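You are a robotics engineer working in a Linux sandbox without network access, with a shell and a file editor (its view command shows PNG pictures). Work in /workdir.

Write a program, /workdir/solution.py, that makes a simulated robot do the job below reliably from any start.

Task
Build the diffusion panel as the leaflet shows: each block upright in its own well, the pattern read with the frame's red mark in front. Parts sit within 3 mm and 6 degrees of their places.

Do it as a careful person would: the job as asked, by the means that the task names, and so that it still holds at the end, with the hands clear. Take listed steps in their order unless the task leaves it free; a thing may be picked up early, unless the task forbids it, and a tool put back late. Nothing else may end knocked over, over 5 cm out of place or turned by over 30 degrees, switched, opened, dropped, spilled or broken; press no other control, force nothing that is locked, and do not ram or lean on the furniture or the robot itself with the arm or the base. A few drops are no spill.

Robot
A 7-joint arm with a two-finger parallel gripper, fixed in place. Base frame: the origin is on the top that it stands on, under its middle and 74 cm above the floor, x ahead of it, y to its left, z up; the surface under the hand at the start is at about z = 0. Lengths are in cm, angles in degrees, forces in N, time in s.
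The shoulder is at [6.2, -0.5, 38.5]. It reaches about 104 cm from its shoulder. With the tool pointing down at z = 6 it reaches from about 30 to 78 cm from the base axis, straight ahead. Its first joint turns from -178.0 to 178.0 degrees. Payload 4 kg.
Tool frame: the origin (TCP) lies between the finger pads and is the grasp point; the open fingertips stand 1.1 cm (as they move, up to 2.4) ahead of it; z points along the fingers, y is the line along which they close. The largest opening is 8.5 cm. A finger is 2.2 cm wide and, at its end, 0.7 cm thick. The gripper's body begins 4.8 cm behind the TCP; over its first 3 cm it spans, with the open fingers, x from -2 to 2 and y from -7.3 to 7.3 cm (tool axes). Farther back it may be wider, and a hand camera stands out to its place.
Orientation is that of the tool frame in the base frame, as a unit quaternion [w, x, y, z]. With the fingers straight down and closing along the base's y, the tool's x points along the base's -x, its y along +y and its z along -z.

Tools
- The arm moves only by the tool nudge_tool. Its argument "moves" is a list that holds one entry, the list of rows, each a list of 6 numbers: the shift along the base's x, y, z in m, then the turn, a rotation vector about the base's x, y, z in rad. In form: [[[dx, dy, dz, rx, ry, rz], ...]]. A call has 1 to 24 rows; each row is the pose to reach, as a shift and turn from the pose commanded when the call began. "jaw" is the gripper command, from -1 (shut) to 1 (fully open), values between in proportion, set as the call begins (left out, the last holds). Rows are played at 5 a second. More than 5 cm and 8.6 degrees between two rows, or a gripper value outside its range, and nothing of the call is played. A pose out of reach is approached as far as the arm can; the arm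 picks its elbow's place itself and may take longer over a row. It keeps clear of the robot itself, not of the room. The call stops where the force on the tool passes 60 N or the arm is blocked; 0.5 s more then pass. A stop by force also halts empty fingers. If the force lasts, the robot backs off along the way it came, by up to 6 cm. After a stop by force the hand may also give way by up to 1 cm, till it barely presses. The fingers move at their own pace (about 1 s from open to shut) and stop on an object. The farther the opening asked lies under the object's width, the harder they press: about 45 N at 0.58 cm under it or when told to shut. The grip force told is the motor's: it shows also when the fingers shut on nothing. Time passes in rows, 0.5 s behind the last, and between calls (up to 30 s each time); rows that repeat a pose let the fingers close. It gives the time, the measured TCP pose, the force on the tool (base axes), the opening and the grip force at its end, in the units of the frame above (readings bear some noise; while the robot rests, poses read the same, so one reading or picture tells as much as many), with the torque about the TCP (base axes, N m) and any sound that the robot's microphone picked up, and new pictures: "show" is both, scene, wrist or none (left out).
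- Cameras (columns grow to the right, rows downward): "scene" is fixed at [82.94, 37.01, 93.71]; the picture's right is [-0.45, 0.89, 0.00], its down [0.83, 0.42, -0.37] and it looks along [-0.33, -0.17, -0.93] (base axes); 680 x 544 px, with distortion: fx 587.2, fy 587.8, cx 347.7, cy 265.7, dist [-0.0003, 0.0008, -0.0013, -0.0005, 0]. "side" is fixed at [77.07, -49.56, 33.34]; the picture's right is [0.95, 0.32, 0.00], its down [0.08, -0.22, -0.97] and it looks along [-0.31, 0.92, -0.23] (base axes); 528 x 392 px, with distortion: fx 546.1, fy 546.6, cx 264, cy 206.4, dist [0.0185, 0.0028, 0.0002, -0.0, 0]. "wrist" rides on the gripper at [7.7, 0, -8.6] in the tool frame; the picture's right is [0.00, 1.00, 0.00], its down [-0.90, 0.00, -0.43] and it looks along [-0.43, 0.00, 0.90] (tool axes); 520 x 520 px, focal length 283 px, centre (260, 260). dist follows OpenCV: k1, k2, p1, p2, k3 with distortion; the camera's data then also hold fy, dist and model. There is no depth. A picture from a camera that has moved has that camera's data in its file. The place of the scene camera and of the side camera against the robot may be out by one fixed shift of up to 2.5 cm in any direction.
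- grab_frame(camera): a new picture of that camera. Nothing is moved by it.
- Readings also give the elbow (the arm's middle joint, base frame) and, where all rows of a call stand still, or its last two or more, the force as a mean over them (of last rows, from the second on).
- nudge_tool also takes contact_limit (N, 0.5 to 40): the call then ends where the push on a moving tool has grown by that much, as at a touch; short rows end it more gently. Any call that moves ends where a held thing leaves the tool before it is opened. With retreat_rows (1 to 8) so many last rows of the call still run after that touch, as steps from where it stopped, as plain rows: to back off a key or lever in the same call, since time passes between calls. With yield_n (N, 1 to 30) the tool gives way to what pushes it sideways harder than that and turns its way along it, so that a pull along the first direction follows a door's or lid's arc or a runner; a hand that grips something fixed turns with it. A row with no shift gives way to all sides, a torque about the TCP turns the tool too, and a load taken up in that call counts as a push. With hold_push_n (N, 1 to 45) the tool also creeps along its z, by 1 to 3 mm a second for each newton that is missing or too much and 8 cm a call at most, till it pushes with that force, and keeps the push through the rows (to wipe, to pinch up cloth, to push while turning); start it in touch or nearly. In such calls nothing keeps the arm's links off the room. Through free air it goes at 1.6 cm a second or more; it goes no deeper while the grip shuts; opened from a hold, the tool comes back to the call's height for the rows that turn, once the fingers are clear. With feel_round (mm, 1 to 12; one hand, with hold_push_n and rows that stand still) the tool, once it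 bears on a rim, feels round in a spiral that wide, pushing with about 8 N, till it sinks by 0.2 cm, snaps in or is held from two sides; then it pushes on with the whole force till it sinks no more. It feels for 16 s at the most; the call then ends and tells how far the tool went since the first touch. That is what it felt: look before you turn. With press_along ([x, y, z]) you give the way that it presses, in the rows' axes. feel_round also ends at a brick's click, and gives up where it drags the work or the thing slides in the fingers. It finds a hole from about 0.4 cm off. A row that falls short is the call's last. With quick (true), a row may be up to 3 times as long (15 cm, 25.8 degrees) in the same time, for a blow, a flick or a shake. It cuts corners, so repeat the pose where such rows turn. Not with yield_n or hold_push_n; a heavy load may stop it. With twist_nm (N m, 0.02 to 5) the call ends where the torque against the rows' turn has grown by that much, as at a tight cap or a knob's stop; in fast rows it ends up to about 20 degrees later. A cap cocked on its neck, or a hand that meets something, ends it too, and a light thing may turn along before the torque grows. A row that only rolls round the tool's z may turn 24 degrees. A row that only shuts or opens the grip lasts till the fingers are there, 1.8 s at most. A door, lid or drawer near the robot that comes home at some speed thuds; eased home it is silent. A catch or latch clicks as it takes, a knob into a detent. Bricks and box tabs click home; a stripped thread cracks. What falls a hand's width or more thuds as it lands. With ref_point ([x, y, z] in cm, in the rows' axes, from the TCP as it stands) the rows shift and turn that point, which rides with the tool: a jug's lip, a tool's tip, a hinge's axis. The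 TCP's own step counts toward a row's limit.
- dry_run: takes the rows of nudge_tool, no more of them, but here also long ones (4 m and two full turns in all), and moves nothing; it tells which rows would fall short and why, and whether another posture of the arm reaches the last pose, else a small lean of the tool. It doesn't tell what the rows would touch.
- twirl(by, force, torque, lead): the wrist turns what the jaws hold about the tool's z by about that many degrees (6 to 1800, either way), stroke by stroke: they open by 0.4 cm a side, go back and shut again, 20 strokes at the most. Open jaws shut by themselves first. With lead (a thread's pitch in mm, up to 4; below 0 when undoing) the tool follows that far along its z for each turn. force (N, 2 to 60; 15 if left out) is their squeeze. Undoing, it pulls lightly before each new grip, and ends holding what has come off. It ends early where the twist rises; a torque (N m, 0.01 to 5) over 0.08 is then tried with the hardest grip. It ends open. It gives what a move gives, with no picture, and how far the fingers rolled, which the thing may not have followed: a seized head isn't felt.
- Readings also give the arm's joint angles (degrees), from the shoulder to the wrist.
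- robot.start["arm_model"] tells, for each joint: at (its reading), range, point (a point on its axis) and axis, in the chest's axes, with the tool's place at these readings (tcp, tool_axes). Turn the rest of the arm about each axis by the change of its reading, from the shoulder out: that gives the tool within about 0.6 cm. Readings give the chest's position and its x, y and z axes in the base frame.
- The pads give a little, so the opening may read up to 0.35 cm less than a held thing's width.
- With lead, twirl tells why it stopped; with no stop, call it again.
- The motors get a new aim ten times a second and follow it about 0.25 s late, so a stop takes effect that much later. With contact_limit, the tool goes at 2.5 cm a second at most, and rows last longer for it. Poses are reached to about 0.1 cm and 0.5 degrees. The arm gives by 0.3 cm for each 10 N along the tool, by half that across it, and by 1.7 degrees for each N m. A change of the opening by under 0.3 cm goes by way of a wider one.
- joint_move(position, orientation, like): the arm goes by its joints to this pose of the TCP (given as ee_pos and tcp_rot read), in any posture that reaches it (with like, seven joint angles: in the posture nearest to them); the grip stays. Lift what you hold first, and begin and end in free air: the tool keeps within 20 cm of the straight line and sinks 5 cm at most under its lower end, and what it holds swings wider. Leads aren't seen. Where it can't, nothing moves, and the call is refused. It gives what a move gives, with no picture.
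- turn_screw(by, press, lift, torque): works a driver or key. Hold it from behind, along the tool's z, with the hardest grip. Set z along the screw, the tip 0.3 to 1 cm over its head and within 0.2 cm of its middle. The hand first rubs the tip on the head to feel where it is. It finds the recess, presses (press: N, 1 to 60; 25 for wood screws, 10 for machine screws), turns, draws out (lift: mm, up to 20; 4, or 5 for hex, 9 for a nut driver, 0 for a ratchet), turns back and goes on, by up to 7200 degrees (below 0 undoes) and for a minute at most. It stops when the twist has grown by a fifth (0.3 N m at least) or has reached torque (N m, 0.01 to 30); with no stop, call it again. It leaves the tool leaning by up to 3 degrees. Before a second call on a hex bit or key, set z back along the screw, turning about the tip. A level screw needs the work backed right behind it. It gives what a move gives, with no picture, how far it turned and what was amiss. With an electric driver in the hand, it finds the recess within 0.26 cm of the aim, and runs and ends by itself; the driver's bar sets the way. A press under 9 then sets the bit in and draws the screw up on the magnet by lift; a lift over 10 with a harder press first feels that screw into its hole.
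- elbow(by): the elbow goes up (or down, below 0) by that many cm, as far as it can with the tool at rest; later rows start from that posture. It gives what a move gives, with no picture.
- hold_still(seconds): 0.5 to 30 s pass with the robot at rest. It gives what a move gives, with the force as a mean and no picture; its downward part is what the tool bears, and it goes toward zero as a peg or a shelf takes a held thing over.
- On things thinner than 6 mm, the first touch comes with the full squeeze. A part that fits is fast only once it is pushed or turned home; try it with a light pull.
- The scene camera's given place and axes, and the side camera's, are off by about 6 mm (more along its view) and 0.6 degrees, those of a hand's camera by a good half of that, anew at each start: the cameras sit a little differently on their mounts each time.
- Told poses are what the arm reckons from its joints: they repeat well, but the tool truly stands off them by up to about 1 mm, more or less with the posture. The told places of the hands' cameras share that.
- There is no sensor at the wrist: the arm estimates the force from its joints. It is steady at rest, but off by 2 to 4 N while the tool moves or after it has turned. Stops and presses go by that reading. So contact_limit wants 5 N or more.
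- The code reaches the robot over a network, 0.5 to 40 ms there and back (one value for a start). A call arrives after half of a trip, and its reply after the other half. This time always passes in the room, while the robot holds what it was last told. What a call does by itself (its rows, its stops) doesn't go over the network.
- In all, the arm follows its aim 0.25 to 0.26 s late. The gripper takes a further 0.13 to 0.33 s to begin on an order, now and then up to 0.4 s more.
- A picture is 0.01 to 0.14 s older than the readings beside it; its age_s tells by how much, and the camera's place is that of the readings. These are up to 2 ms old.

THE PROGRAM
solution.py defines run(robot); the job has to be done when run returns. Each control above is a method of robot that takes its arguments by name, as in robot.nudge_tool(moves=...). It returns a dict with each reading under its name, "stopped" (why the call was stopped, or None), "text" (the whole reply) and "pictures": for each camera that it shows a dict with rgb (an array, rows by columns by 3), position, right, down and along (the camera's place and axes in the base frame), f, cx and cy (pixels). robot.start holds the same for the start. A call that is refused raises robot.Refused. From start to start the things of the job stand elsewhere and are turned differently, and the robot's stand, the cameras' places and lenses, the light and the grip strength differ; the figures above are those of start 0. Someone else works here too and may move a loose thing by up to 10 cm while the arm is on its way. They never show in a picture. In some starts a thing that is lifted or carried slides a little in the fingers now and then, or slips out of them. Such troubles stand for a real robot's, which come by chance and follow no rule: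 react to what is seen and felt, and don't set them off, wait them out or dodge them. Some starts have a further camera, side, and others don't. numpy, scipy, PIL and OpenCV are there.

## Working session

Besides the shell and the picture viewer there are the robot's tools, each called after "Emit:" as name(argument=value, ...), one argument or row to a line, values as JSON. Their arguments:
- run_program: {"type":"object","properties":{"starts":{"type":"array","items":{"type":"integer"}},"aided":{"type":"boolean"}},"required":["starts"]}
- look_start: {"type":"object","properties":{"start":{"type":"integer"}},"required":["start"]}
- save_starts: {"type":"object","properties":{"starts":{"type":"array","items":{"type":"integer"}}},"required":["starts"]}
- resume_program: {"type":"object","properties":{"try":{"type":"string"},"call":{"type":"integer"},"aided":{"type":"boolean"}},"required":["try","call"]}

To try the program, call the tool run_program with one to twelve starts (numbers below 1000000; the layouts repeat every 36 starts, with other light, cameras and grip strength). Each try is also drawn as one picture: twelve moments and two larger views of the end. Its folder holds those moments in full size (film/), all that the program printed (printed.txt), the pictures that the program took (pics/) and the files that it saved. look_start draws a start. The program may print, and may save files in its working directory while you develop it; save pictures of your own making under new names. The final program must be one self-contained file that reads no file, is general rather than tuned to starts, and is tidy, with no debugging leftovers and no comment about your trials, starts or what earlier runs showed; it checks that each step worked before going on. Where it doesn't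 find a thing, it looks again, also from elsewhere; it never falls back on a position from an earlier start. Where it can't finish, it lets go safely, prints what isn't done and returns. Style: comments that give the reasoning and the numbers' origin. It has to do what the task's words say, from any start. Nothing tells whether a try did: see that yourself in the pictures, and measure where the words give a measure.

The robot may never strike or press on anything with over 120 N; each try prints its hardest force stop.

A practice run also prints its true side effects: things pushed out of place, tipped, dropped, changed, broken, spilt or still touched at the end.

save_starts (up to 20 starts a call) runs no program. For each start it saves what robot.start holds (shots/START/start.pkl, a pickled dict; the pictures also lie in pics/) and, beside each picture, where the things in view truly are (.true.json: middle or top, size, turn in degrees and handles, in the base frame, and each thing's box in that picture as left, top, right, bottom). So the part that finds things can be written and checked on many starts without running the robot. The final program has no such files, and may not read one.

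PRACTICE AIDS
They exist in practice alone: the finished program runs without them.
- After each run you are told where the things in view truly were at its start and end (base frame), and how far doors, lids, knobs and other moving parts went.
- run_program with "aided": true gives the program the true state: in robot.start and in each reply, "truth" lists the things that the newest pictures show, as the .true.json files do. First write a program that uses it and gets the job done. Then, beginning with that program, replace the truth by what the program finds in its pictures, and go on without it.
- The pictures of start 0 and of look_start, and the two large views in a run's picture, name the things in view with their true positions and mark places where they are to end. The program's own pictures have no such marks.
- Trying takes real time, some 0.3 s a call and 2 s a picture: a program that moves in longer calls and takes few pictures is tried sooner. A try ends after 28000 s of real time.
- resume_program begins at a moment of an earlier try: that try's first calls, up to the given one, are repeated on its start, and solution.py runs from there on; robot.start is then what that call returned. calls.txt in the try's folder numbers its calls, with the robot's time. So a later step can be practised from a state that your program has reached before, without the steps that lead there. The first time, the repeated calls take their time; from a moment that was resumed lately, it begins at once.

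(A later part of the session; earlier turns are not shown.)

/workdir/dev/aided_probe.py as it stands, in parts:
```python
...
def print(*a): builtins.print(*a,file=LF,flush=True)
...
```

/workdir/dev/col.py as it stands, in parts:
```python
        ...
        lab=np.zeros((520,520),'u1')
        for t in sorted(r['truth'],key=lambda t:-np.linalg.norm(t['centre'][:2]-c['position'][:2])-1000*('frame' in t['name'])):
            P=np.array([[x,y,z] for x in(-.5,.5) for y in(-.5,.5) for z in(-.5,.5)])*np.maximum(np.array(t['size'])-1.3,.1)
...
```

```bash
cd /workdir; mkdir -p src; cat > src/p1_model.py <<'E'
"""Build the diffusion panel that the leaflet shows.

The hand camera finds the frame, is calibrated on the frame's grid, reads the leaflet's
"from above" plan and finds the blocks.  The blocks then go in by the leaflet's steps, shortest
first, so that the fingers always work above the neighbours.  A well leaves a block only 0.6 mm a
side, so the held block and the frame are measured in one and the same picture, just over the rim.
Whenever a step doesn't turn out as expected, the place is looked over again and the work is
planned anew from what is there; a fallen block is stood up on the mat first.

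Lengths are in cm, angles in radians unless written with DEG, all in the robot's base frame.
"""
import copy
import itertools
from functools import cached_property, lru_cache

import cv2
import numpy as np
from scipy import ndimage
from scipy.optimize import least_squares
from scipy.spatial.transform import Rotation

DEG = np.pi / 180
UP = np.array([0.0, 0.0, 1.0])

# The kit's measures.  The kinds of block are listed in the order of the leaflet's steps.
KINDS = ("cream", "teal", "orange", "brown")
LENGTHS = (3.0, 5.0, 7.0, 9.0)
SIDE = 3.6                                  # a block's square section
EDGE_RADIUS = 0.1                           # the rounding of its edges
FRAME_SIZE = np.array([23.3, 19.2, 2.5])
ROWS, COLUMNS = 4, 5
PITCH, WELL, WELL_DEPTH = 4.1, 3.72, 1.0
MARK_LENGTH, MARK_OFFSET = 10.0, 9.1        # the red mark, and how far it is from the frame's middle
TABLE_Z = 0.0                               # the top that the robot stands on

# The hand camera's place and its right, down and viewing axes in the tool frame, as specified.
CAMERA_AT = np.array([7.67, 0.0, -8.64])
CAMERA_AXES = np.array([[0.0, 1.0, 0.0], [-0.9028, 0.0, -0.43], [-0.43, 0.0, 0.9028]]).T


class Trouble(Exception):
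    """A step didn't turn out as expected; `near` is where to look."""

    def __init__(self, what, near=None):
        super().__init__(what)
        self.near = near


# ------------------------------------------------------------------------------------- geometry

def unit(v):
    return v / np.maximum(np.linalg.norm(v, axis=-1, keepdims=True), 1e-9)


def turn(rotation_vector):
    return Rotation.from_rotvec(rotation_vector).as_matrix()


def turn_vector(matrix):
    return Rotation.from_matrix(matrix).as_rotvec()


def level(angle):
    """The horizontal unit vector at this angle from the base's x."""
    return np.array([np.cos(angle), np.sin(angle), 0.0])


def bearing(v):
    return np.arctan2(v[1], v[0])


def wrap(angle):
    return (angle + np.pi) % (2 * np.pi) - np.pi


def pointing_down(heading, pitch=0.0):
    """Tool axes with the camera towards `heading`; a positive pitch swings the fingers that way."""
    return turn(UP * heading) @ np.diag([1.0, -1.0, -1.0]) @ turn([0, pitch, 0])


CORNERS = np.array(list(itertools.product((-1, 1), repeat=3)), float)
CUBE_TURNS = np.rint(Rotation.create_group("O").as_matrix())
# A box's 12 edges: the direction of each, and the normals of the two faces that meet there.
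EDGE_ALONG, EDGE_FACE_A, EDGE_FACE_B = np.array(
    [(np.eye(3)[k], a * np.eye(3)[k - 1], b * np.eye(3)[k - 2])
     for k in range(3) for a in (-1, 1) for b in (-1, 1)]).transpose(1, 0, 2)


class Box:
    """A cuboid.  Moved copies keep the tag, so they count as the same thing."""
    tags = itertools.count(1)
    kind = -1

    def __init__(self, centre, axes, half):
        self.centre, self.axes, self.half = (np.array(v, float) for v in (centre, axes, half))
        self.tag = next(Box.tags)

    def at(self, centre, axes):
        other = copy.copy(self)
        other.centre, other.axes = np.array(centre, float), np.array(axes, float)
        return other

    def carried(self, position, axes):
        """This box, given in the frame (position, axes), in base coordinates."""
        return self.at(position + axes @ self.centre, axes @ self.axes)

    def relative_to(self, position, axes):
        return self.at((self.centre - position) @ axes, axes.T @ self.axes)

    def local(self, points):
        return (points - self.centre) @ self.axes

    def world(self, points):
        return np.asarray(points) @ self.axes.T + self.centre

    def corners(self):
        return self.world(CORNERS * self.half)

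    def distance(self, points):
        """Distance of points from the surface, negative inside."""
        q = np.abs(self.local(points)) - self.half
        return np.linalg.norm(np.maximum(q, 0), axis=-1) + np.minimum(q.max(-1), 0)

    def skin(self, spacing):
        """Points all over the surface."""
        ticks = [np.linspace(-1, 1, int(np.ceil(2 * h / spacing)) + 1) for h in self.half]
        grid = np.stack(np.meshgrid(*ticks), -1).reshape(-1, 3)
        return self.world(grid[np.abs(grid).max(1) == 1] * self.half)


class Block(Box):
    """A block; its z runs along its length."""

    def __init__(self, kind, centre, axes):
        super().__init__(centre, axes, (SIDE / 2, SIDE / 2, LENGTHS[kind] / 2))
        self.kind = kind

    @property
    def lean(self):
        return np.arccos(min(abs(self.axes[2, 2]), 1.0))

    def edges(self, eye):
        """Points on the outline as seen from `eye`, its direction there, and the way inward."""
        eye = self.local(eye)
        rows = []
        for along, a, b in zip(EDGE_ALONG, EDGE_FACE_A, EDGE_FACE_B):
            if (eye @ a > self.half @ abs(a)) != (eye @ b > self.half @ abs(b)):
                core = (a + b) * (self.half - EDGE_RADIUS)
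                out = unit(np.cross(along, core - eye))
                out *= np.sign(out @ (a + b))
                span = self.half @ along - 0.35
                rows += [(core + EDGE_RADIUS * out + s * along, along, -out)
                         for s in np.linspace(-span, span, int(span * 5) + 2)]
        return np.array(rows).reshape(-1, 3, 3).transpose(1, 0, 2)


class Frame(Box):
    """The frame.  With the red mark (at -y) in front, x runs to the right, as on the plan."""
    wells = list(itertools.product(range(ROWS), range(COLUMNS)))

    def __init__(self, centre, axes):
        super().__init__(centre, axes, FRAME_SIZE / 2)

    @property
    def mat_z(self):
        return self.centre[2] - self.half[2]

    @staticmethod
    def mouth(well):
        """The middle of a well's opening, in the frame's axes; row 0 is at the back."""
        row, column = well
        return np.array([(column - (COLUMNS - 1) / 2) * PITCH, ((ROWS - 1) / 2 - row) * PITCH,
                         FRAME_SIZE[2] / 2])

    def seat(self, well, kind):
        """Where the middle of a block is once it stands in this well."""
        return self.world(self.mouth(well) + UP * (LENGTHS[kind] / 2 - WELL_DEPTH))

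    def edges(self, eye):
        """Points on the top's edges, their direction, and the way onto the lit top."""
        rows = []
        for out in map(level, np.arange(4) * 90 * DEG):
            along = np.cross(UP, out)
            rows += [(self.mouth(well) + out * WELL / 2 + s * along, along, out)
                     for well in self.wells for s in (-1, 0, 1)]
            span = self.half @ abs(along) - 0.5
            rows += [((out + UP) * self.half + s * along, along, -out)
                     for s in np.linspace(-span, span, 36)
                     if out[1] > -0.5 or abs(s) > MARK_LENGTH / 2 + 0.5]
        return np.array(rows).transpose(1, 0, 2)


def tip_reach(opening):
    """How far the fingertips stand ahead of the TCP: 1.1 open, 2.4 shut, on links of 5.75."""
    return np.sqrt(5.75 ** 2 - (opening / 2 - 0.57) ** 2) - 3.3


def hand_boxes(opening):
    """The outline of the gripper, its camera and the wrist, in the tool frame."""
    pad, tip = opening / 2, tip_reach(opening)
    finger = [(1.1, pad, pad + 0.75, tip - 3.75, tip),                    # pad
              (0.8, pad + 0.75, pad + 1.3, tip - 3.75, tip - 0.45),       # its backing
              (1.95, pad - 0.1, pad + 3.1, tip - 6.0, tip - 3.75),        # knuckle
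              (1.95, 1.0, max(6.9, pad + 3.1), -8.5, tip - 6.0)]          # links
    spans = [((-x, x), sorted((s * y0, s * y1)), (z0, z1))
             for x, y0, y1, z0, z1 in finger for s in (-1, 1)]
    spans += [((-2.0, 2.0), (-4.3, 4.3), (-10.0, -4.8)),                  # palm
              ((-5.5, 3.8), (-3.8, 3.8), (-14.0, -8.5)),                  # body and plug
              ((3.8, 9.8), (-2.2, 2.2), (-12.5, -8.1)),                   # camera on its bracket
              ((-4.0, 7.8), (-4.6, 4.6), (-17.0, -14.0)),                 # flange
              ((-4.6, 4.6), (-4.6, 4.6), (-35.0, -17.0))]                 # wrist
    return [Box(np.mean(s, 1), np.eye(3), np.ptp(s, 1) / 2) for s in spans]


@lru_cache(maxsize=None)
def hand_skin(opening):
    """Points all over the hand, closest together on the pads, which go into the gaps."""
    return np.vstack([box.skin(0.45 if box.half.max() < 1.9 else 1.0 if box.centre[2] > -8 else 1.8)
                      for box in hand_boxes(opening)])


def clearance(points, obstacles, enough=2.0):
    """The least distance of the points from the obstacles and the table, up to `enough`."""
    least = min(enough, points[:, 2].min() - TABLE_Z)
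    low, high = points.min(0), points.max(0)
    for box in obstacles:
        extent = np.abs(box.axes) @ box.half + enough
        if np.all(box.centre + extent > low) and np.all(box.centre - extent < high):
            near = points[points[:, 2] < box.centre[2] + extent[2]]
            least = min(least, box.distance(near).min())
    return least


E
cat > src/p2_vision.py <<'E'
# ------------------------------------------------------------------------------------- pictures

def ramp(x, zero, one):
    return np.clip((x - zero) / (one - zero), 0, 1)


def hues(rgb, cast=(0.0, 0.0)):
    """ln(R/G) and ln(G/B): shade leaves them alone, and a colour cast only shifts them."""
    logs = np.log(rgb + 4)
    return logs[..., 0] - logs[..., 1] - cast[0], logs[..., 1] - logs[..., 2] - cast[1]


def is_red(rgb):
    a, b = hues(rgb)
    return (a > 0.55) & (b < 0.4 * a)


def block_colours(rgb, cast):
    """How well each pixel suits each kind, from 0 to 1.

    Against the grey mat the hues are about: cream (0.10, 0.25), teal (-0.6, 0.03), orange
    (0.55, 0.72), brown (0.33, 0.27), and bare wood (0.19, 0.36).  Bright light clips first the red
    and then the green, which turns cream into white and orange into yellow.
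    """
    a, b = hues(rgb, cast)
    red, green, blue = np.moveaxis(rgb, -1, 0)
    cream = ramp(b, 0.09, 0.14) * ramp(a, -0.14, -0.08) * ramp(a - 0.15 * b, 0.105, 0.075)
    cream = np.maximum(cream * ramp(green, 45, 60), ramp(green, 240, 250))
    cream *= 1 - ramp(red, 245, 252) * ramp(b, 0.26, 0.31)
    teal = ramp(a, -0.12, -0.22) * ramp(b, 0.32, 0.22)
    orange = ramp(b, 0.33, 0.43) * ramp(b - 0.5 * a, 0.0, 0.1) * ramp(a - 0.25 * b, 0.18, 0.24)
    orange = np.maximum(orange, ramp(red, 245, 252) * ramp(b, 0.4, 0.47) * ramp(green, 218, 205))
    brown = (ramp(a, 0.07, 0.13) * ramp(a, 0.56, 0.48) * ramp(b - 1.2 * a, 0.05, -0.02)
             * ramp(b, 0.5, 0.4) * ramp(b - 0.3 * a, -0.03, 0.03) * ramp(green, 185, 165))
    return np.stack([cream, teal, orange, brown]).astype(np.float32)


def camera_pose(picture):
    axes = np.stack([picture["right"], picture["down"], picture["along"]], 1)
    return np.array(picture["position"], float), turn(turn_vector(axes))


def remounted(pose, error):
    """A camera's pose, shifted and turned in its own axes."""
    position, axes = pose
    return position + axes @ error[:3], axes @ turn(error[3:])


class View:
    """A picture with its camera, and a record of what known things cover which pixels."""

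    def __init__(self, picture, opening=None, mount=np.zeros(6), cast=(0.0, 0.0)):
        self.rgb = np.asarray(picture["rgb"], np.float32)
        self.shape = self.rgb.shape[:2]
        self.focal = picture["f"]
        self.middle = np.array([picture["cx"], picture["cy"]]) - 0.5
        self.told = camera_pose(picture)
        self.eye, self.axes = remounted(self.told, mount)
        self.cast = cast
        self.hand = []
        if opening is not None:
            # The camera's pose is told more finely than the tool's, so the tool's is taken from it.
            tool_axes = self.told[1] @ CAMERA_AXES.T
            self.tool = self.told[0] - tool_axes @ CAMERA_AT, tool_axes
            self.hand = [box.carried(*self.tool) for box in hand_boxes(opening) if box.centre[2] > -8]
        self.cover([])

    @cached_property
    def smooth(self):
        return cv2.GaussianBlur(self.rgb, (0, 0), 0.9)

    @cached_property
    def colours(self):
        return block_colours(self.smooth, self.cast)

    def project(self, points, pose=None):
        eye, axes = pose or (self.eye, self.axes)
        q = (points - eye) @ axes
        return q[..., :2] / np.maximum(q[..., 2:], 0.1) * self.focal + self.middle, q[..., 2]

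    def rays(self, pixels):
        """Directions through these pixels, of length 1 along the camera's axis."""
        return (pixels - self.middle) / self.focal @ self.axes[:, :2].T + self.axes[:, 2]

    def index(self, pixels):
        """Flat indices of pixels.  Those outside fall on the border, which counts as hidden."""
        column, row = (np.clip(pixels[..., k] + 0.5, 0, self.shape[1 - k] - 1).astype(int) for k in (0, 1))
        return row * self.shape[1] + column

    def cover(self, boxes, afresh=True):
        """Draw the hand and these boxes into maps of depth, tag and kind."""
        if afresh:
            self.depth = np.full(self.shape, -np.inf, np.float32)
            self.depth[3:-3, 3:-3] = np.inf
            self.tag, self.kind = np.zeros(self.shape, np.int32), np.full(self.shape, -1, np.int8)
            boxes = self.hand + list(boxes)
        for box in boxes:
            outline, _ = self.project(box.corners())
            u0, v0 = np.clip(outline.min(0), 0, self.shape[::-1]).astype(int)
            u1, v1 = np.clip(outline.max(0) + 2, 0, self.shape[::-1]).astype(int)
            u = ((np.arange(u0, u1) - self.middle[0]) / self.focal).astype(np.float32)
            v = ((np.arange(v0, v1) - self.middle[1]) / self.focal).astype(np.float32)[:, None]
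            enter, leave = 0.0, np.inf
            for way, start, half in zip((box.axes.T @ self.axes).tolist(), box.local(self.eye).tolist(),
                                        box.half.tolist()):
                with np.errstate(divide="ignore", invalid="ignore"):
                    pace = 1 / (u * way[0] + v * way[1] + way[2])
                    enter = np.maximum(enter, -start * pace - half * abs(pace))
                    leave = np.minimum(leave, -start * pace + half * abs(pace))
            patch = np.s_[v0:v1, u0:u1]
            hit = (enter < leave) & (enter < self.depth[patch])
            self.depth[patch][hit] = enter[hit]
            self.tag[patch][hit], self.kind[patch][hit] = box.tag, box.kind

    def sees(self, index, depth, thing=None):
        """Whether nothing known, other than the thing itself, stands before these points."""
        clear = self.depth.ravel()[index] > depth - 0.4
        return clear if thing is None else clear | (self.tag.ravel()[index] == thing.tag)

    def flatten(self, sheet, scale):
        """The picture laid onto a box's middle plane (x to the right, y up), and where it is valid."""
        width, height = (2 * sheet.half[:2] * scale).astype(int)
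        grid = np.stack(np.meshgrid(np.arange(width), np.arange(height)), -1)
        pixels, depth = self.project(on_sheet(sheet, grid, scale))
        return resample(self.smooth, pixels, cv2.INTER_LINEAR), self.sees(self.index(pixels), depth, sheet)


def resample(image, pixels, method=cv2.INTER_CUBIC):
    return cv2.remap(image, pixels.astype(np.float32), None, method)


def on_sheet(sheet, pixels, scale):
    """Where the pixels of a flattened picture lie."""
    offset = (np.asarray(pixels) / scale - sheet.half[:2]) * [1, -1]
    return sheet.centre + offset @ sheet.axes[:, :2].T


def patches(mask, sheet, scale):
    """A flattened mask's patches, largest first: the rectangle round each (long side x), its area."""
    contours, _ = cv2.findContours(mask.astype(np.uint8), cv2.RETR_EXTERNAL, cv2.CHAIN_APPROX_SIMPLE)
    for contour in sorted(contours, key=cv2.contourArea, reverse=True):
        area = cv2.contourArea(contour) / scale ** 2
        if area > 1:
            points = on_sheet(sheet, cv2.boxPoints(cv2.minAreaRect(contour)), scale)
            short, long = sorted((points[1] - points[0], points[2] - points[1]), key=np.linalg.norm)
            normal = sheet.axes[:, 2]
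            axes = np.stack([unit(long), np.cross(normal, unit(long)), normal], 1)
            yield Box(points.mean(0), axes, (np.linalg.norm(long) / 2, np.linalg.norm(short) / 2, 0)), area


def opened(mask, size):
    return cv2.morphologyEx(mask.astype(np.uint8), cv2.MORPH_OPEN, np.ones((size, size), np.uint8))


# -------------------------------------------------------------------- fitting boxes to pictures

def trace(view, thing, reach):
    """Find the thing's edges in the picture, up to `reach` pixels from where they should be.

    Gives, for each edge point in view: the point, the edge's inward normal in the picture, and how
    far along that the edge was found (nan if there is none).
    """
    points, along, inward = thing.edges(view.eye)
    points, along, inward = thing.world(points), along @ thing.axes.T, inward @ thing.axes.T
    pixels, depth = view.project(points)
    tangent = unit(view.project(points + 0.01 * along)[0] - pixels)
    normal = tangent[:, ::-1] * [1, -1]
    normal *= np.sign(((view.project(points + 0.01 * inward)[0] - pixels) * normal).sum(1))[:, None]
    is_block = thing.kind >= 0
    seen = np.isfinite(view.depth.ravel()[view.index(pixels)].clip(max=0))
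    for shift in (2.5, 5) if is_block else (-3, 3):
        seen &= view.sees(view.index(pixels + shift * normal), depth, thing)
    points, pixels, tangent, normal = points[seen], pixels[seen], tangent[seen], normal[seen]
    if not len(points):
        return points, normal, np.zeros(0)

    # Profiles across the edge in half pixels; averaging along the edge takes out the grain.
    steps = np.arange(-reach - 1, reach + 1.1, 0.5)
    across = pixels[:, None] + normal[:, None] * steps[:, None]
    profile = np.mean([resample(view.rgb, across + s * tangent[:, None]) for s in range(-2, 3)], 0)
    rise = profile[:, 2:] - profile[:, :-2]
    slope = np.sqrt((rise ** 2).mean(2)) if is_block else rise.mean(2)
    before, peak, after = slope[:, :-2], slope[:, 1:-1], slope[:, 2:]
    merit = ((peak > 2.5) & (peak >= before) & (peak > after)) * abs(peak) / (abs(peak) + 12)
    merit *= np.exp(-0.5 * (steps[2:-2] / reach) ** 2)
    if is_block:
        inner, outer = (resample(view.colours[thing.kind], across[:, 2:-2] + s * normal[:, None],
                                 cv2.INTER_LINEAR) for s in (2.5, -2.5))
        merit *= 0.15 + inner * (1 - 0.6 * outer)
    best = np.arange(len(points)), merit.argmax(1)
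    bend = np.minimum(before[best] - 2 * peak[best] + after[best], -1e-6)
    offset = steps[2:-2][best[1]] + 0.25 * (before[best] - after[best]) / bend
    return points, normal, np.where(merit[best] > 0, offset, np.nan)


def fit(thing, views, play, reaches=(5, 3, 2), axes=np.eye(3)):
    """Move the thing until its edges lie on those in the pictures.

    `play` tells how far it may well be off: three shifts and three turns, in the given axes.
    """
    basis = np.kron(np.eye(2), axes) * play
    moved = np.zeros(6)
    start = thing
    for reach in reaches:
        slopes, offsets = [], []
        for view in views:
            points, normal, offset = trace(view, thing, reach)
            found = np.isfinite(offset)
            q, normal = (points[found] - view.eye) @ view.axes, normal[found]
            pull = np.c_[normal, -(normal * q[:, :2]).sum(1) / q[:, 2]] * view.focal / q[:, 2:] @ view.axes.T
            slopes.append(np.c_[pull, np.cross(points[found] - thing.centre, pull)] @ basis)
            offsets.append(offset[found])
        slopes, offsets = np.vstack(slopes), np.concatenate(offsets)
        step = np.zeros(6)
        for softness in np.geomspace(reach, 0.2 * reach, 6):    # stray edges count less and less
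            weighted = slopes.T / (1 + ((offsets - slopes @ step) / softness) ** 2)
            step = np.linalg.solve(weighted @ slopes + np.eye(6), weighted @ offsets - moved)
        moved += step
        change = basis @ moved
        thing = start.at(start.centre + change[:3], turn(change[3:]) @ start.axes)
    return thing


def support(thing, views, tolerance=1.2):
    """The share of the thing's edge points that have an edge on them, and how many are in view."""
    offsets = np.concatenate([trace(view, thing, np.ceil(tolerance))[2] for view in views])
    return np.sum(np.abs(offsets) < tolerance) / max(len(offsets), 1), len(offsets)


def match(block, centres, axes, views, margin):
    """For many poses at once: how much of the block has its colour, and how well that ends at its outline."""
    face_a, face_b = np.repeat(EDGE_FACE_A, 3, 0), np.repeat(EDGE_FACE_B, 3, 0)
    spots = (EDGE_ALONG[:, None] * np.array([-0.75, 0, 0.75])[:, None]).reshape(-1, 3) * block.half
    inner, outer = (centres[:, None] + (spots + (face_a + face_b) * (block.half + s * margin))
                    @ axes.transpose(0, 2, 1) for s in (-1, 1))
    sums = np.zeros((4, len(centres)))
    for view in views:
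        eye = np.einsum("ni,nij->nj", view.eye - centres, axes)
        on_outline = (eye @ face_a.T > abs(face_a) @ block.half) != (eye @ face_b.T > abs(face_b) @ block.half)
        pixels, depth = view.project(inner)
        i, o = view.index(pixels), view.index(view.project(outer)[0])
        colour, rgb = view.colours[block.kind].ravel(), view.smooth.reshape(-1, 3)
        # Pixels of another block of the same colour tell nothing about this one.
        twin_i, twin_o = ((view.kind.ravel()[k] == block.kind) & (view.tag.ravel()[k] != block.tag) for k in (i, o))
        seen = view.sees(i, depth, block) & ~twin_i
        on_outline &= seen & ~twin_o
        alike = 0.4 + 0.6 * ramp(np.abs(rgb[i] - rgb[o]).max(-1), 35, 10)
        sums += [(seen * colour[i]).sum(1), seen.sum(1),
                 (on_outline * (colour[i] - colour[o] * alike)).sum(1), on_outline.sum(1)]
    # The added counts keep a pose that is mostly hidden from scoring well.
    return sums[0] / (sums[1] + 1), sums[2] / (sums[3] + 2)


def settle(block, centres, axes, views, play, frame_axes=np.eye(3), rounds=8):
    """Breed the given poses, within `play`, into the one that matches the colours best."""
    rng = np.random.default_rng(0)
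    count = min(len(centres), 400)
    for scale in np.geomspace(1, 0.12, rounds):
        fill, outline = match(block, centres, axes, views, 0.1 + 0.5 * scale * min(1, max(play[:3])))
        best = np.argsort(-(fill + outline))[:count // 10]
        parents = np.resize(best, count)
        jitter = rng.normal(size=(count, 6)) * play * scale
        jitter[:len(best)] = 0
        centres = centres[parents] + jitter[:, :3] @ frame_axes.T
        axes = turn(jitter[:, 3:] @ frame_axes.T) @ axes[parents]
    return block.at(centres[0], axes[0])


def credit(block, views, tolerance=1.2):
    """How far the pictures bear a block out, from 0 to 1; None if they hardly show the place."""
    share, count = support(block, views, tolerance)
    if count < 12:
        return None
    fill, _ = match(block, block.centre[None], block.axes[None], views, 0.4)
    return share * ramp(fill[0], 0.3, 0.7)


# What a fit may change: of a thing that stands on a known level, and of one that may lie anyhow.
STANDING = np.array([1.0, 1.0, 0.05, 0.001, 0.001, 0.3])
ANYHOW = np.array([1.0, 1.0, 1.0, 0.4, 0.4, 0.4])
BELIEVED = 0.62     # true poses have nearly all of their outline on edges, false ones under half


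# ------------------------------------------------------------------------------- finding things

def find_frame(view, mat_z=TABLE_Z + 0.5):
    """The frame, from a red bar of the mark's size that has the grid of wells beside it."""
    scale = 5
    middle = view.eye - view.axes[:, 2] * view.eye[2] / min(view.axes[2, 2], -0.3)
    ground = Box((*middle[:2], mat_z + FRAME_SIZE[2]), np.eye(3), (70, 70, 0))
    rgb, valid = view.flatten(ground, scale)
    best, best_share = None, 0.55
    for bar, _ in patches(opened(is_red(rgb) & valid, 2), ground, scale):
        if abs(2 * bar.half[0] - MARK_LENGTH) > 1.5 or bar.half[1] > 1.6:
            continue
        pixel = view.project(bar.centre)[1] / view.focal
        for axes in (bar.axes, bar.axes * [-1, -1, 1]):
            frame = Frame(bar.centre + axes @ [0, MARK_OFFSET, -FRAME_SIZE[2] / 2], axes)
            reaches = np.ceil([0.9 / pixel, 0.6 / pixel, 3, 2])
            frame = fit(frame, [view], np.array([1, 1, 1, 0.01, 0.01, 0.1]), reaches)
            share, count = support(frame, [view])
            if count > 150 and share > best_share:
                best, best_share = frame, share
    return best and best.at(best.centre, turn(UP * bearing(best.axes[:, 0])))


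def colour_cast(view, frame):
    """The hues of the grey mat round the frame."""
    ring = Box(frame.centre - UP * frame.half[2], frame.axes, (*(frame.half[:2] + 3), 0)).skin(0.5)
    pixels, depth = view.project(ring[frame.distance(ring) > 1.5])
    index = view.index(pixels)
    a, b = hues(view.smooth.reshape(-1, 3)[index[view.sees(index, depth)]])
    grey = np.hypot(a, b) < np.percentile(np.hypot(a, b), 20) + 0.08
    return np.median(a[grey]), np.median(b[grey])


def find_mat(views, frame):
    """The grey rectangle that the frame stands on."""
    scale = 2
    ground = Box((*frame.centre[:2], frame.mat_z), np.eye(3), (65, 65, 0))
    votes = 0
    for view in views:
        rgb, valid = view.flatten(ground, scale)
        grey = (np.hypot(*hues(rgb, view.cast)) < 0.1) & (rgb[..., 1] > 50)
        votes = votes + valid * np.where(grey, 2, -1)
    for mat, _ in patches(opened(votes > 0, 5), ground, scale):
        if mat.distance(ground.centre) < 1:
            return Box((*mat.centre[:2], frame.mat_z - 1), mat.axes, (*mat.half[:2], 1))
    return None


def calibrate(views, frame):
    """The hand camera's error on its mount, and the frame's pose, from views of the frame.

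    Turning the hand round tells the camera's sideways error from the frame's place, and leaning it
    tells the error in height.  Each view may also be off by the arm's own error.
    """
    sightings = []
    for view in views:
        own = fit(frame, [view], np.array([1, 1, 1, 0.02, 0.02, 0.05]), (11, 7, 3, 2))
        points, normal, offset = trace(view, own, 2)
        good = np.abs(offset) < 0.8
        if good.sum() > max(100, 0.5 * len(good)):
            found = view.project(points[good])[0] + normal[good] * offset[good, None]
            sightings.append((view, own.local(points[good]), normal[good], found))
    if len(sightings) < 4:
        return None
    # Expected sizes of the errors: the mount's and the arm's, as specified.
    expected = np.r_[[0.4] * 3, [0.6 * DEG] * 3, np.tile([0.04] * 3 + [0.06 * DEG] * 3, len(sightings))]

    def misfit(x):
        placed, errors = frame.at(x[:3], turn(UP * x[3])), (x[4:] * expected).reshape(-1, 6)
        parts = [((view.project(placed.world(points), remounted(view.told, errors[0] + own))[0] - found)
                  * normal).sum(1) / 0.5 for (view, points, normal, found), own in zip(sightings, errors[1:])]
        return np.concatenate(parts + [x[4:]])

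    x = least_squares(misfit, np.r_[frame.centre, bearing(frame.axes[:, 0]), 0 * expected], method="lm").x
    if np.abs(x[10:]).max() > 8:    # the views disagree: the frame was moved between them
        return None
    return x[4:10] * expected[:6], frame.at(x[:3], turn(UP * x[3]))


def is_paper(rgb, valid, cast):
    """Neutral pixels that are about as bright as the brightest such."""
    neutral = valid & ((np.hypot(*hues(rgb, cast)) < 0.14) | (rgb.min(-1) > 235))
    return neutral & (rgb[..., 1] > 0.6 * np.percentile(rgb[..., 1] * neutral, 98))


def printed_points(views):
    """Points of print on white paper, triangulated between pairs of views."""
    sift, features, points = cv2.SIFT_create(), [], [np.zeros((0, 3))]
    for view in views:
        free = view.depth == np.inf
        near_paper = cv2.blur(is_paper(view.smooth, free, view.cast).astype(np.float32), (41, 41)) > 0.1
        keys, looks = sift.detectAndCompute(view.rgb[..., 1].astype(np.uint8), (near_paper & free).astype(np.uint8))
        if len(keys) > 10:
            features.append((view.eye, unit(view.rays(np.array([k.pt for k in keys]))), looks))
    for (eye_a, rays_a, looks_a), (eye_b, rays_b, looks_b) in itertools.combinations(features, 2):
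        pairs = cv2.BFMatcher(crossCheck=True).match(looks_a, looks_b)
        a, b = rays_a[[m.queryIdx for m in pairs]], rays_b[[m.trainIdx for m in pairs]]
        cross = np.cross(a, b)
        sine2 = (cross ** 2).sum(1) + 1e-12
        on_a = eye_a + a * ((np.cross(eye_b - eye_a, b) * cross).sum(1) / sine2)[:, None]
        on_b = eye_b + b * ((np.cross(eye_b - eye_a, a) * cross).sum(1) / sine2)[:, None]
        points.append((on_a + on_b)[(sine2 > 0.04) & (np.linalg.norm(on_a - on_b, axis=1) < 0.7)] / 2)
    return np.vstack(points)


def find_leaflet(views, frame):
    """The leaflet as a thin box (x to the right, y up the page): a leaning plane full of print."""
    points = printed_points(views)
    points = points[(points[:, 2] > TABLE_Z + 1.5) & (np.linalg.norm(points - frame.centre, axis=1) < 55)]
    if len(points) < 20:
        return None
    rng, best = np.random.default_rng(0), points[:0]
    for p, q, r in points[rng.integers(len(points), size=(1500, 3))]:
        normal = unit(np.cross(q - p, r - p))
        on_plane = np.abs((points - p) @ normal) < 0.35
        if 0.05 < abs(normal[2]) < 0.9 and on_plane.sum() > len(best):
            best = points[on_plane]
    if len(best) < 20:
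        return None
    middle = best.mean(0)
    normal = np.linalg.svd(best - middle, full_matrices=False)[2][2]
    normal *= np.sign(normal[2])
    right = unit(np.cross(UP, normal))
    axes = np.stack([right, np.cross(normal, right), normal], 1)
    foot = middle - axes[:, 1] * (middle[2] - TABLE_Z) / axes[2, 1]
    plane, scale, votes = Box(foot + 22 * axes[:, 1], axes, (45, 22, 0)), 4, 0
    for view in views:
        rgb, valid = view.flatten(plane, scale)
        votes = votes + 2 * is_paper(rgb, valid, view.cast) - valid
    page = cv2.morphologyEx((votes > 0).astype(np.uint8), cv2.MORPH_CLOSE, np.ones((5, 5), np.uint8))
    labels, count = ndimage.label(opened(page, 3))
    if not count:
        return None
    rows, columns = np.nonzero(labels == np.bincount(labels.ravel())[1:].argmax() + 1)
    (left, _, _), (right, top, _) = np.percentile(
        (on_sheet(plane, np.c_[columns, rows], scale) - foot) @ axes, (0.2, 99.8), axis=0)
    top = max(top, (right - left) / np.sqrt(2))     # the hand may hide its top: at least an A-size sheet
    return Box(foot + axes @ [(left + right) / 2, top / 2, 0], axes, ((right - left) / 2 + 0.3, top / 2 + 0.3, 0.2))


def read_plan(view, leaflet):
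    """The kind of block for each well, from the drawing "from above"; None if it isn't clear.

    That drawing is the only solid rectangle of the frame's proportions on the page.
    """
    scale = 12
    rgb, valid = view.flatten(leaflet, scale)
    ink = opened(~is_paper(rgb, valid, view.cast), 7)
    ink[:, :8] = ink[:, -8:] = ink[:8] = ink[-8:] = 0       # what lies beyond the page's edge

    def spots(drawing, place, spread):
        """Pixels round a place that is given in the real frame's measures."""
        grid = np.stack(np.meshgrid(*(np.linspace(-s, s, 7) for s in spread), 0), -1).reshape(-1, 3)
        points = drawing.world((grid + [*place[:2], 0]) * drawing.half / (FRAME_SIZE / 2))
        return view.smooth.reshape(-1, 3)[view.index(view.project(points)[0])]

    for drawing, area in patches(ink, leaflet, scale):
        width, height = 2 * drawing.half[:2]
        if width < 5 or area < 0.9 * width * height or abs(width / height - FRAME_SIZE[0] / FRAME_SIZE[1]) > 0.1:
            continue
        # Turn the drawing so that its red mark is in front, like the frame's own axes.
        sides = [drawing, drawing.at(drawing.centre, drawing.axes * [-1, -1, 1])]
        redness = [np.percentile(np.subtract(*hues(spots(side, (0, -MARK_OFFSET), (4, 0.5)), view.cast)), 80)
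                   for side in sides]
        if max(redness) < min(redness) + 0.25:
            continue
        drawing, plan = sides[np.argmax(redness)], {}
        cells = np.array([np.median(spots(drawing, Frame.mouth(well), (1, 1)), 0) for well in Frame.wells])
        # The print's colours, as hues and as log brightness against the lightest cell.
        inks = np.array([(0.08, 0.3, 0.0), (-0.7, 0.05, -0.45), (0.55, 0.75, -0.45), (0.28, 0.2, -1.15)])
        looks = np.c_[np.transpose(hues(cells, view.cast)), np.log((cells[:, 1] + 4) / (cells[:, 1].max() + 4))]
        for well, look in zip(Frame.wells, looks):
            gaps = np.linalg.norm((inks - look) * [1, 1, 0.6], axis=1)
            if gaps.min() < 0.7 * np.sort(gaps)[1]:
                plan[well] = int(gaps.argmin())
        if len(plan) == len(Frame.wells):
            return plan
    return None


def best_way_up(block, views):
    """Fit a block freely.  The shortest is nearly a cube, so each of its axes is tried as its length."""
    swaps = range(3) if abs(LENGTHS[block.kind] - SIDE) < 1 else [0]
    fits = [fit(block.at(block.centre, np.roll(block.axes, k, 1)), views, ANYHOW, (5, 4, 3, 2)) for k in swaps]
    return max(fits, key=lambda b: support(b, views, 0.7)[0])


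def find_blocks(views, wanted, area, others, standing):
    """Find up to wanted[kind] more blocks over `area`: standing on it, or else lying anyhow.

    Places whose pixels have a block's colour in all views, and belong to no known block, are the
    seeds; round each, many poses are tried.  The views must be covered with the known things.
    """
    floor, rng, found = area.centre[2] + area.half[2], np.random.default_rng(0), []
    ticks = [np.arange(-h, h, 0.8) for h in area.half[:2]] + [area.half[2] + np.arange(0.3, 14.5, 0.8)]
    grid = area.world(np.stack(np.meshgrid(*ticks, indexing="ij"), -1))
    free = np.ones(grid.shape[:3], bool)
    for box in others:
        free &= box.distance(grid) > 0.5
    projected = [(view.index(pixels), depth) for view in views for pixels, depth in [view.project(grid)]]
    for kind in reversed(range(len(KINDS))):        # the tall ones first, as they hide the others
        if wanted[kind] <= 0:
            continue
        shown = votes = 0
        for view, (index, depth) in zip(views, projected):
            seen = view.sees(index, depth) & (view.kind.ravel()[index] != kind)
            shown, votes = shown + seen, votes + seen * view.colours[kind].ravel()[index]
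        solid = free * ramp(votes / (shown + 0.3), 0.55, 0.85) * (shown >= (1 if standing else 2))
        if standing:
            solid = solid[:, :, :int(LENGTHS[kind] / 0.8)].mean(2, keepdims=True)
        places, missing, failures = grid[:, :, :solid.shape[2]], wanted[kind], 0
        while missing and failures < 5:
            bulk = ndimage.uniform_filter(solid, 3)
            if bulk.max() < 0.35:
                break
            seed = places.reshape(-1, 3)[bulk.argmax()]
            block = Block(kind, (*seed[:2], floor + LENGTHS[kind] / 2) if standing else seed, np.eye(3))
            if standing:
                play = np.array([0.5, 0.5, 0, 0, 0, 0.2])
                axes = turn(UP * rng.uniform(0, 90 * DEG, (150, 1)))
                centres = block.centre + rng.normal(size=(150, 3)) * play[:3]
                block = fit(settle(block, centres, axes, views, play, rounds=5), views, STANDING, (3, 2, 2))
            else:
                flat = turn(UP * rng.uniform(0, 90 * DEG, (1200, 1))) @ np.tile(CUBE_TURNS, (50, 1, 1))
                tries = [settle(block, seed + rng.normal(size=(1200, 3)) * LENGTHS[kind] / 6, axes, views,
                                0.7 * ANYHOW, rounds=12) for axes in (flat, Rotation.random(1200, rng).as_matrix())]
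                block = max((best_way_up(b, views) for b in tries), key=lambda b: credit(b, views, 0.8) or 0)
            if (credit(block, views) or 0) > BELIEVED and clearance(block.skin(0.9), others + found) > -1.2:
                found.append(block)
                missing -= 1
                for view in views:
                    view.cover([block], afresh=False)
                solid = solid * (block.distance(places) > 0.8)
            else:
                failures += 1
                solid = solid * (np.linalg.norm(places - seed, axis=-1) > 1.8)
    return found


def find_held(view, block):
    """The held block as it now sits.  The pads fix its y; along them it may slide and swing."""
    axes = view.tool[1]
    slid = settle(block, np.tile(block.centre, (200, 1)), np.tile(block.axes, (200, 1, 1)), [view],
                  np.array([0.3, 0.02, 0.4, 0, 0.06, 0]), axes)
    play = np.array([0.5, 0.1, 0.5, 0.003, 0.03, 0.01])
    fits = [fit(start, [view], play, (6, 3, 2), axes) for start in (block, slid)]
    credits = [credit(b, [view], 0.9) or 0 for b in fits]
    best = int(credits[1] > credits[0] + 0.04)
    return fits[best] if credits[best] > BELIEVED else None


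E
cat > dev/common.py <<'E'
import sys,pickle,glob,json,time,cv2,numpy as np
np.set_printoptions(suppress=True,linewidth=200,precision=2)
exec(''.join(open(f).read() for f in sorted(glob.glob('/workdir/src/p*.py'))))
def draw(view,boxes,s=1,col=(255,0,255)):
    im=cv2.resize(view.rgb[:,:,::-1].astype('u1'),None,fx=s,fy=s,interpolation=cv2.INTER_CUBIC)
    for b in boxes:
        for al,a,c in zip(EDGE_ALONG,EDGE_FACE_A,EDGE_FACE_B):
            u,d=view.project(b.world(np.array([a+c+al,a+c-al])*b.half))
            e=b.local(view.eye)
            if d.min()>1 and (e@a>b.half@abs(a) or e@c>b.half@abs(c)):
                u=((u+.5)*s-.5)*16
                cv2.line(im,tuple(u[0].astype(int).tolist()),tuple(u[1].astype(int).tolist()),col,1,cv2.LINE_AA,4)
    return im
def sheet(ims,name='dev/a.png',n=3):
    while len(ims)%n: ims.append(ims[0]*0)
    cv2.imwrite(name,np.vstack([np.hstack(ims[i:i+n]) for i in range(0,len(ims),n)]))
E
cat > dev/t_scene.py <<'E'
from common import *
for s in range(36):
    d=pickle.load(open(f'shots/{s}/start.pkl','rb')); t=time.time()
    F=[x for x in json.load(open(f'shots/{s}/pics/000_scene.true.json'))['things'] if 'frame' in x['name']][0]
    v=View(d['pictures']['scene']); f=find_frame(v)
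    if f is None: print(s,'NONE'); continue
    v.cast=colour_cast(v,f); m=find_mat([v],f)
    print(s,f.centre-F['centre'],round(bearing(f.axes[:,0])/DEG-F['yaw'],1),np.array(support(f,[v])),np.array(v.cast),m and (m.centre[:2]-f.centre[:2],m.half[:2],round(bearing(m.axes[:,0])/DEG)),d['pictures']['scene']['dist'][0],round(time.time()-t,1))
E
python3 dev/t_scene.py
```

```text
0 [-0.27  2.3   0.88] -0.4 [  1. 366.] [-0.1  -0.03] (array([3.75, 0.  ]), array([39.5 , 16.25]), 90) -0.0003 0.2
1 [-1.45  0.87  0.89] 1.1 [  1. 366.] [0.04 0.04] (array([3.51, 0.17]), array([39.76, 16.3 ]), -89) -0.0003 0.2
2 [-0.96 -1.69  1.57] 0.2 [  1. 366.] [0.03 0.08] (array([3.5, 0. ]), array([39.5, 16. ]), 90) -0.0003 0.2
3 [0.54 0.88 0.2 ] -0.2 [  1. 366.] [0.01 0.03] (array([ 3.5, -0. ]), array([39.5, 16. ]), -90) -0.0003 0.2
4 [ 0.7  -1.62  0.81] -0.2 [  1. 366.] [0.07 0.05] (array([ 3.75, -4.  ]), array([39.5 , 16.25]), -90) -0.0003 0.2
5 [-1.53 -1.42  0.54] -0.6 [  1. 366.] [0.01 0.01] (array([ 3.75, -0.25]), array([39.75, 16.25]), -90) -0.0003 0.2
6 [ 1.45 -2.71  0.13] 0.4 [  1. 366.] [-0.04 -0.04] (array([ 3.75, -0.  ]), array([39.5 , 16.25]), -90) -0.0003 0.2
7 [-0.08 -1.21  1.87] -0.1 [  1. 366.] [-0.03 -0.01] (array([ 3.75, -0.  ]), array([39.5 , 16.25]), -90) -0.0003 0.2
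8 [0.52 0.24 1.48] -1.0 [  1. 366.] [0.   0.04] (array([ 3.56, -0.07]), array([39.85, 16.31]), 89) -0.0003 0.2
9 [-1.07  0.19  1.22] 0.1 [  1. 366.] [-0.01 -0.03] (array([3.5, 0. ]), array([39.5, 16. ]), -90) -0.0003 0.2
10 [-0.95 -0.14  0.01] 0.3 [  1. 366.] [-0.   -0.01] (array([ 3.5, -0. ]), array([39.5, 16. ]), -90) -0.0003 0.2
11 [0.53 1.37 1.8 ] -0.2 [  1. 366.] [0.04 0.05] (array([3.75, 0.  ]), array([39.5 , 16.25]), -90) -0.0003 0.2
12 [-0.78 -0.91  0.89] 0.1 [  1. 366.] [0.08 0.08] (array([3.5, 0. ]), array([39.5, 16. ]), -90) -0.0003 0.1
13 [-0.58  1.29  0.97] -0.3 [  1. 366.] [0.07 0.13] (array([ 3.75, -0.  ]), array([39.5 , 16.25]), -90) -0.0003 0.2
14 [ 0.1  -1.96  1.28] -0.2 [  1. 366.] [-0.01 -0.01] (array([ 6., -0.]), array([39.5, 13.5]), -90) -0.0003 0.2
15 [ 0.31 -0.02  1.98] -0.0 [  1. 366.] [-0.06 -0.01] (array([3.5, 0. ]), array([39.5, 16. ]), 90) -0.0003 0.2
16 [-0.88 -0.54  0.82] -0.5 [  1. 366.] [0.08 0.05] (array([ 3.48, -0.02]), array([39.62, 16.21]), 90) -0.0003 0.2
17 [-0.61  1.18  0.63] 0.0 [  1. 366.] [0.03 0.02] (array([3.5, 0. ]), array([39.5, 16. ]), -90) -0.0003 0.2
18 [0.03 0.83 1.05] -0.0 [  1. 366.] [ 0.01 -0.01] (array([3.5, 0. ]), array([39.5, 16. ]), 90) -0.0003 0.1
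19 [0.56 1.68 0.69] -0.0 [  1. 366.] [-0.02 -0.01] (array([3.5, 0. ]), array([39.5, 16. ]), -90) -0.0003 0.1
20 [-0.06 -0.42  1.34] -0.3 [  1. 366.] [-0.01 -0.01] (array([3.5, 0. ]), array([39.5, 16. ]), 90) -0.0003 0.1
21 [-0.35  0.31  1.32] 0.1 [  1. 366.] [-0.02  0.01] (array([ 3., -3.]), array([39.5, 16. ]), -90) -0.0003 0.1
22 [0.26 1.2  1.14] 0.2 [  1. 366.] [0.06 0.09] (array([3.5, 0. ]), array([39.5, 16. ]), 90) -0.0003 0.1
23 [-0.99 -1.16  2.1 ] 0.4 [  1. 366.] [0.03 0.01] (array([3.48, 0.  ]), array([39.62, 16.32]), -90) -0.0003 0.2
24 [-0.57  1.11  0.45] -0.0 [  1. 366.] [-0.03 -0.01] (array([ 3.5, -0. ]), array([39.5, 16. ]), -90) -0.0003 0.2
25 [-2.28  1.6   1.22] -0.1 [  1. 366.] [0.05 0.04] (array([3.55, 0.11]), array([39.68, 16.32]), 89) -0.0003 0.1
26 [ 1.09 -0.97  0.42] 0.0 [  1. 366.] [-0.01  0.01] (array([3.54, 0.09]), array([39.82, 16.33]), -89) -0.0003 0.1
27 [-0.95 -1.32  1.52] -0.3 [  1. 366.] [0.06 0.03] (array([ 3.75, -0.25]), array([39.75, 16.25]), -90) -0.0003 0.1
28 [-0.59  0.34  1.36] 0.4 [  0.95 366.  ] [0.01 0.05] (array([ 3.7, -0. ]), array([39.62, 16.1 ]), -90) -0.0003 0.1
29 [-0.99  0.83  2.08] 0.6 [  0.98 366.  ] [ 0.01 -0.02] (array([ 3.25, -0.25]), array([39.25, 16.25]), -90) -0.0003 0.2
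30 [-0.45  1.93  0.26] -0.2 [  1. 366.] [0.06 0.07] (array([3.5 , 0.25]), array([39.75, 16.  ]), -90) -0.0003 0.1
31 [0.28 0.75 1.53] 0.6 [  0.96 366.  ] [0.07 0.03] (array([3.75, 0.25]), array([39.75, 16.25]), 90) -0.0003 0.1
32 [-1.12  0.92  1.68] -0.6 [  0.98 366.  ] [0.04 0.05] (array([ 3.71, -0.07]), array([39.56, 16.11]), -90) -0.0003 0.1
33 [0.9  1.47 0.32] 0.3 [  1. 366.] [0.04 0.03] (array([3.5 , 0.25]), array([39.75, 16.  ]), -90) -0.0003 0.1
34 [1.17 0.45 0.07] -0.3 [  0.99 366.  ] [0.05 0.03] (array([ 3.5, -0. ]), array([39.5, 16. ]), -90) -0.0003 0.1
35 [0.88 0.23 0.41] -0.1 [  1. 366.] [0.05 0.12] (array([1.75, 0.75]), array([39.75, 16.25]), -90) -0.0003 0.1
```

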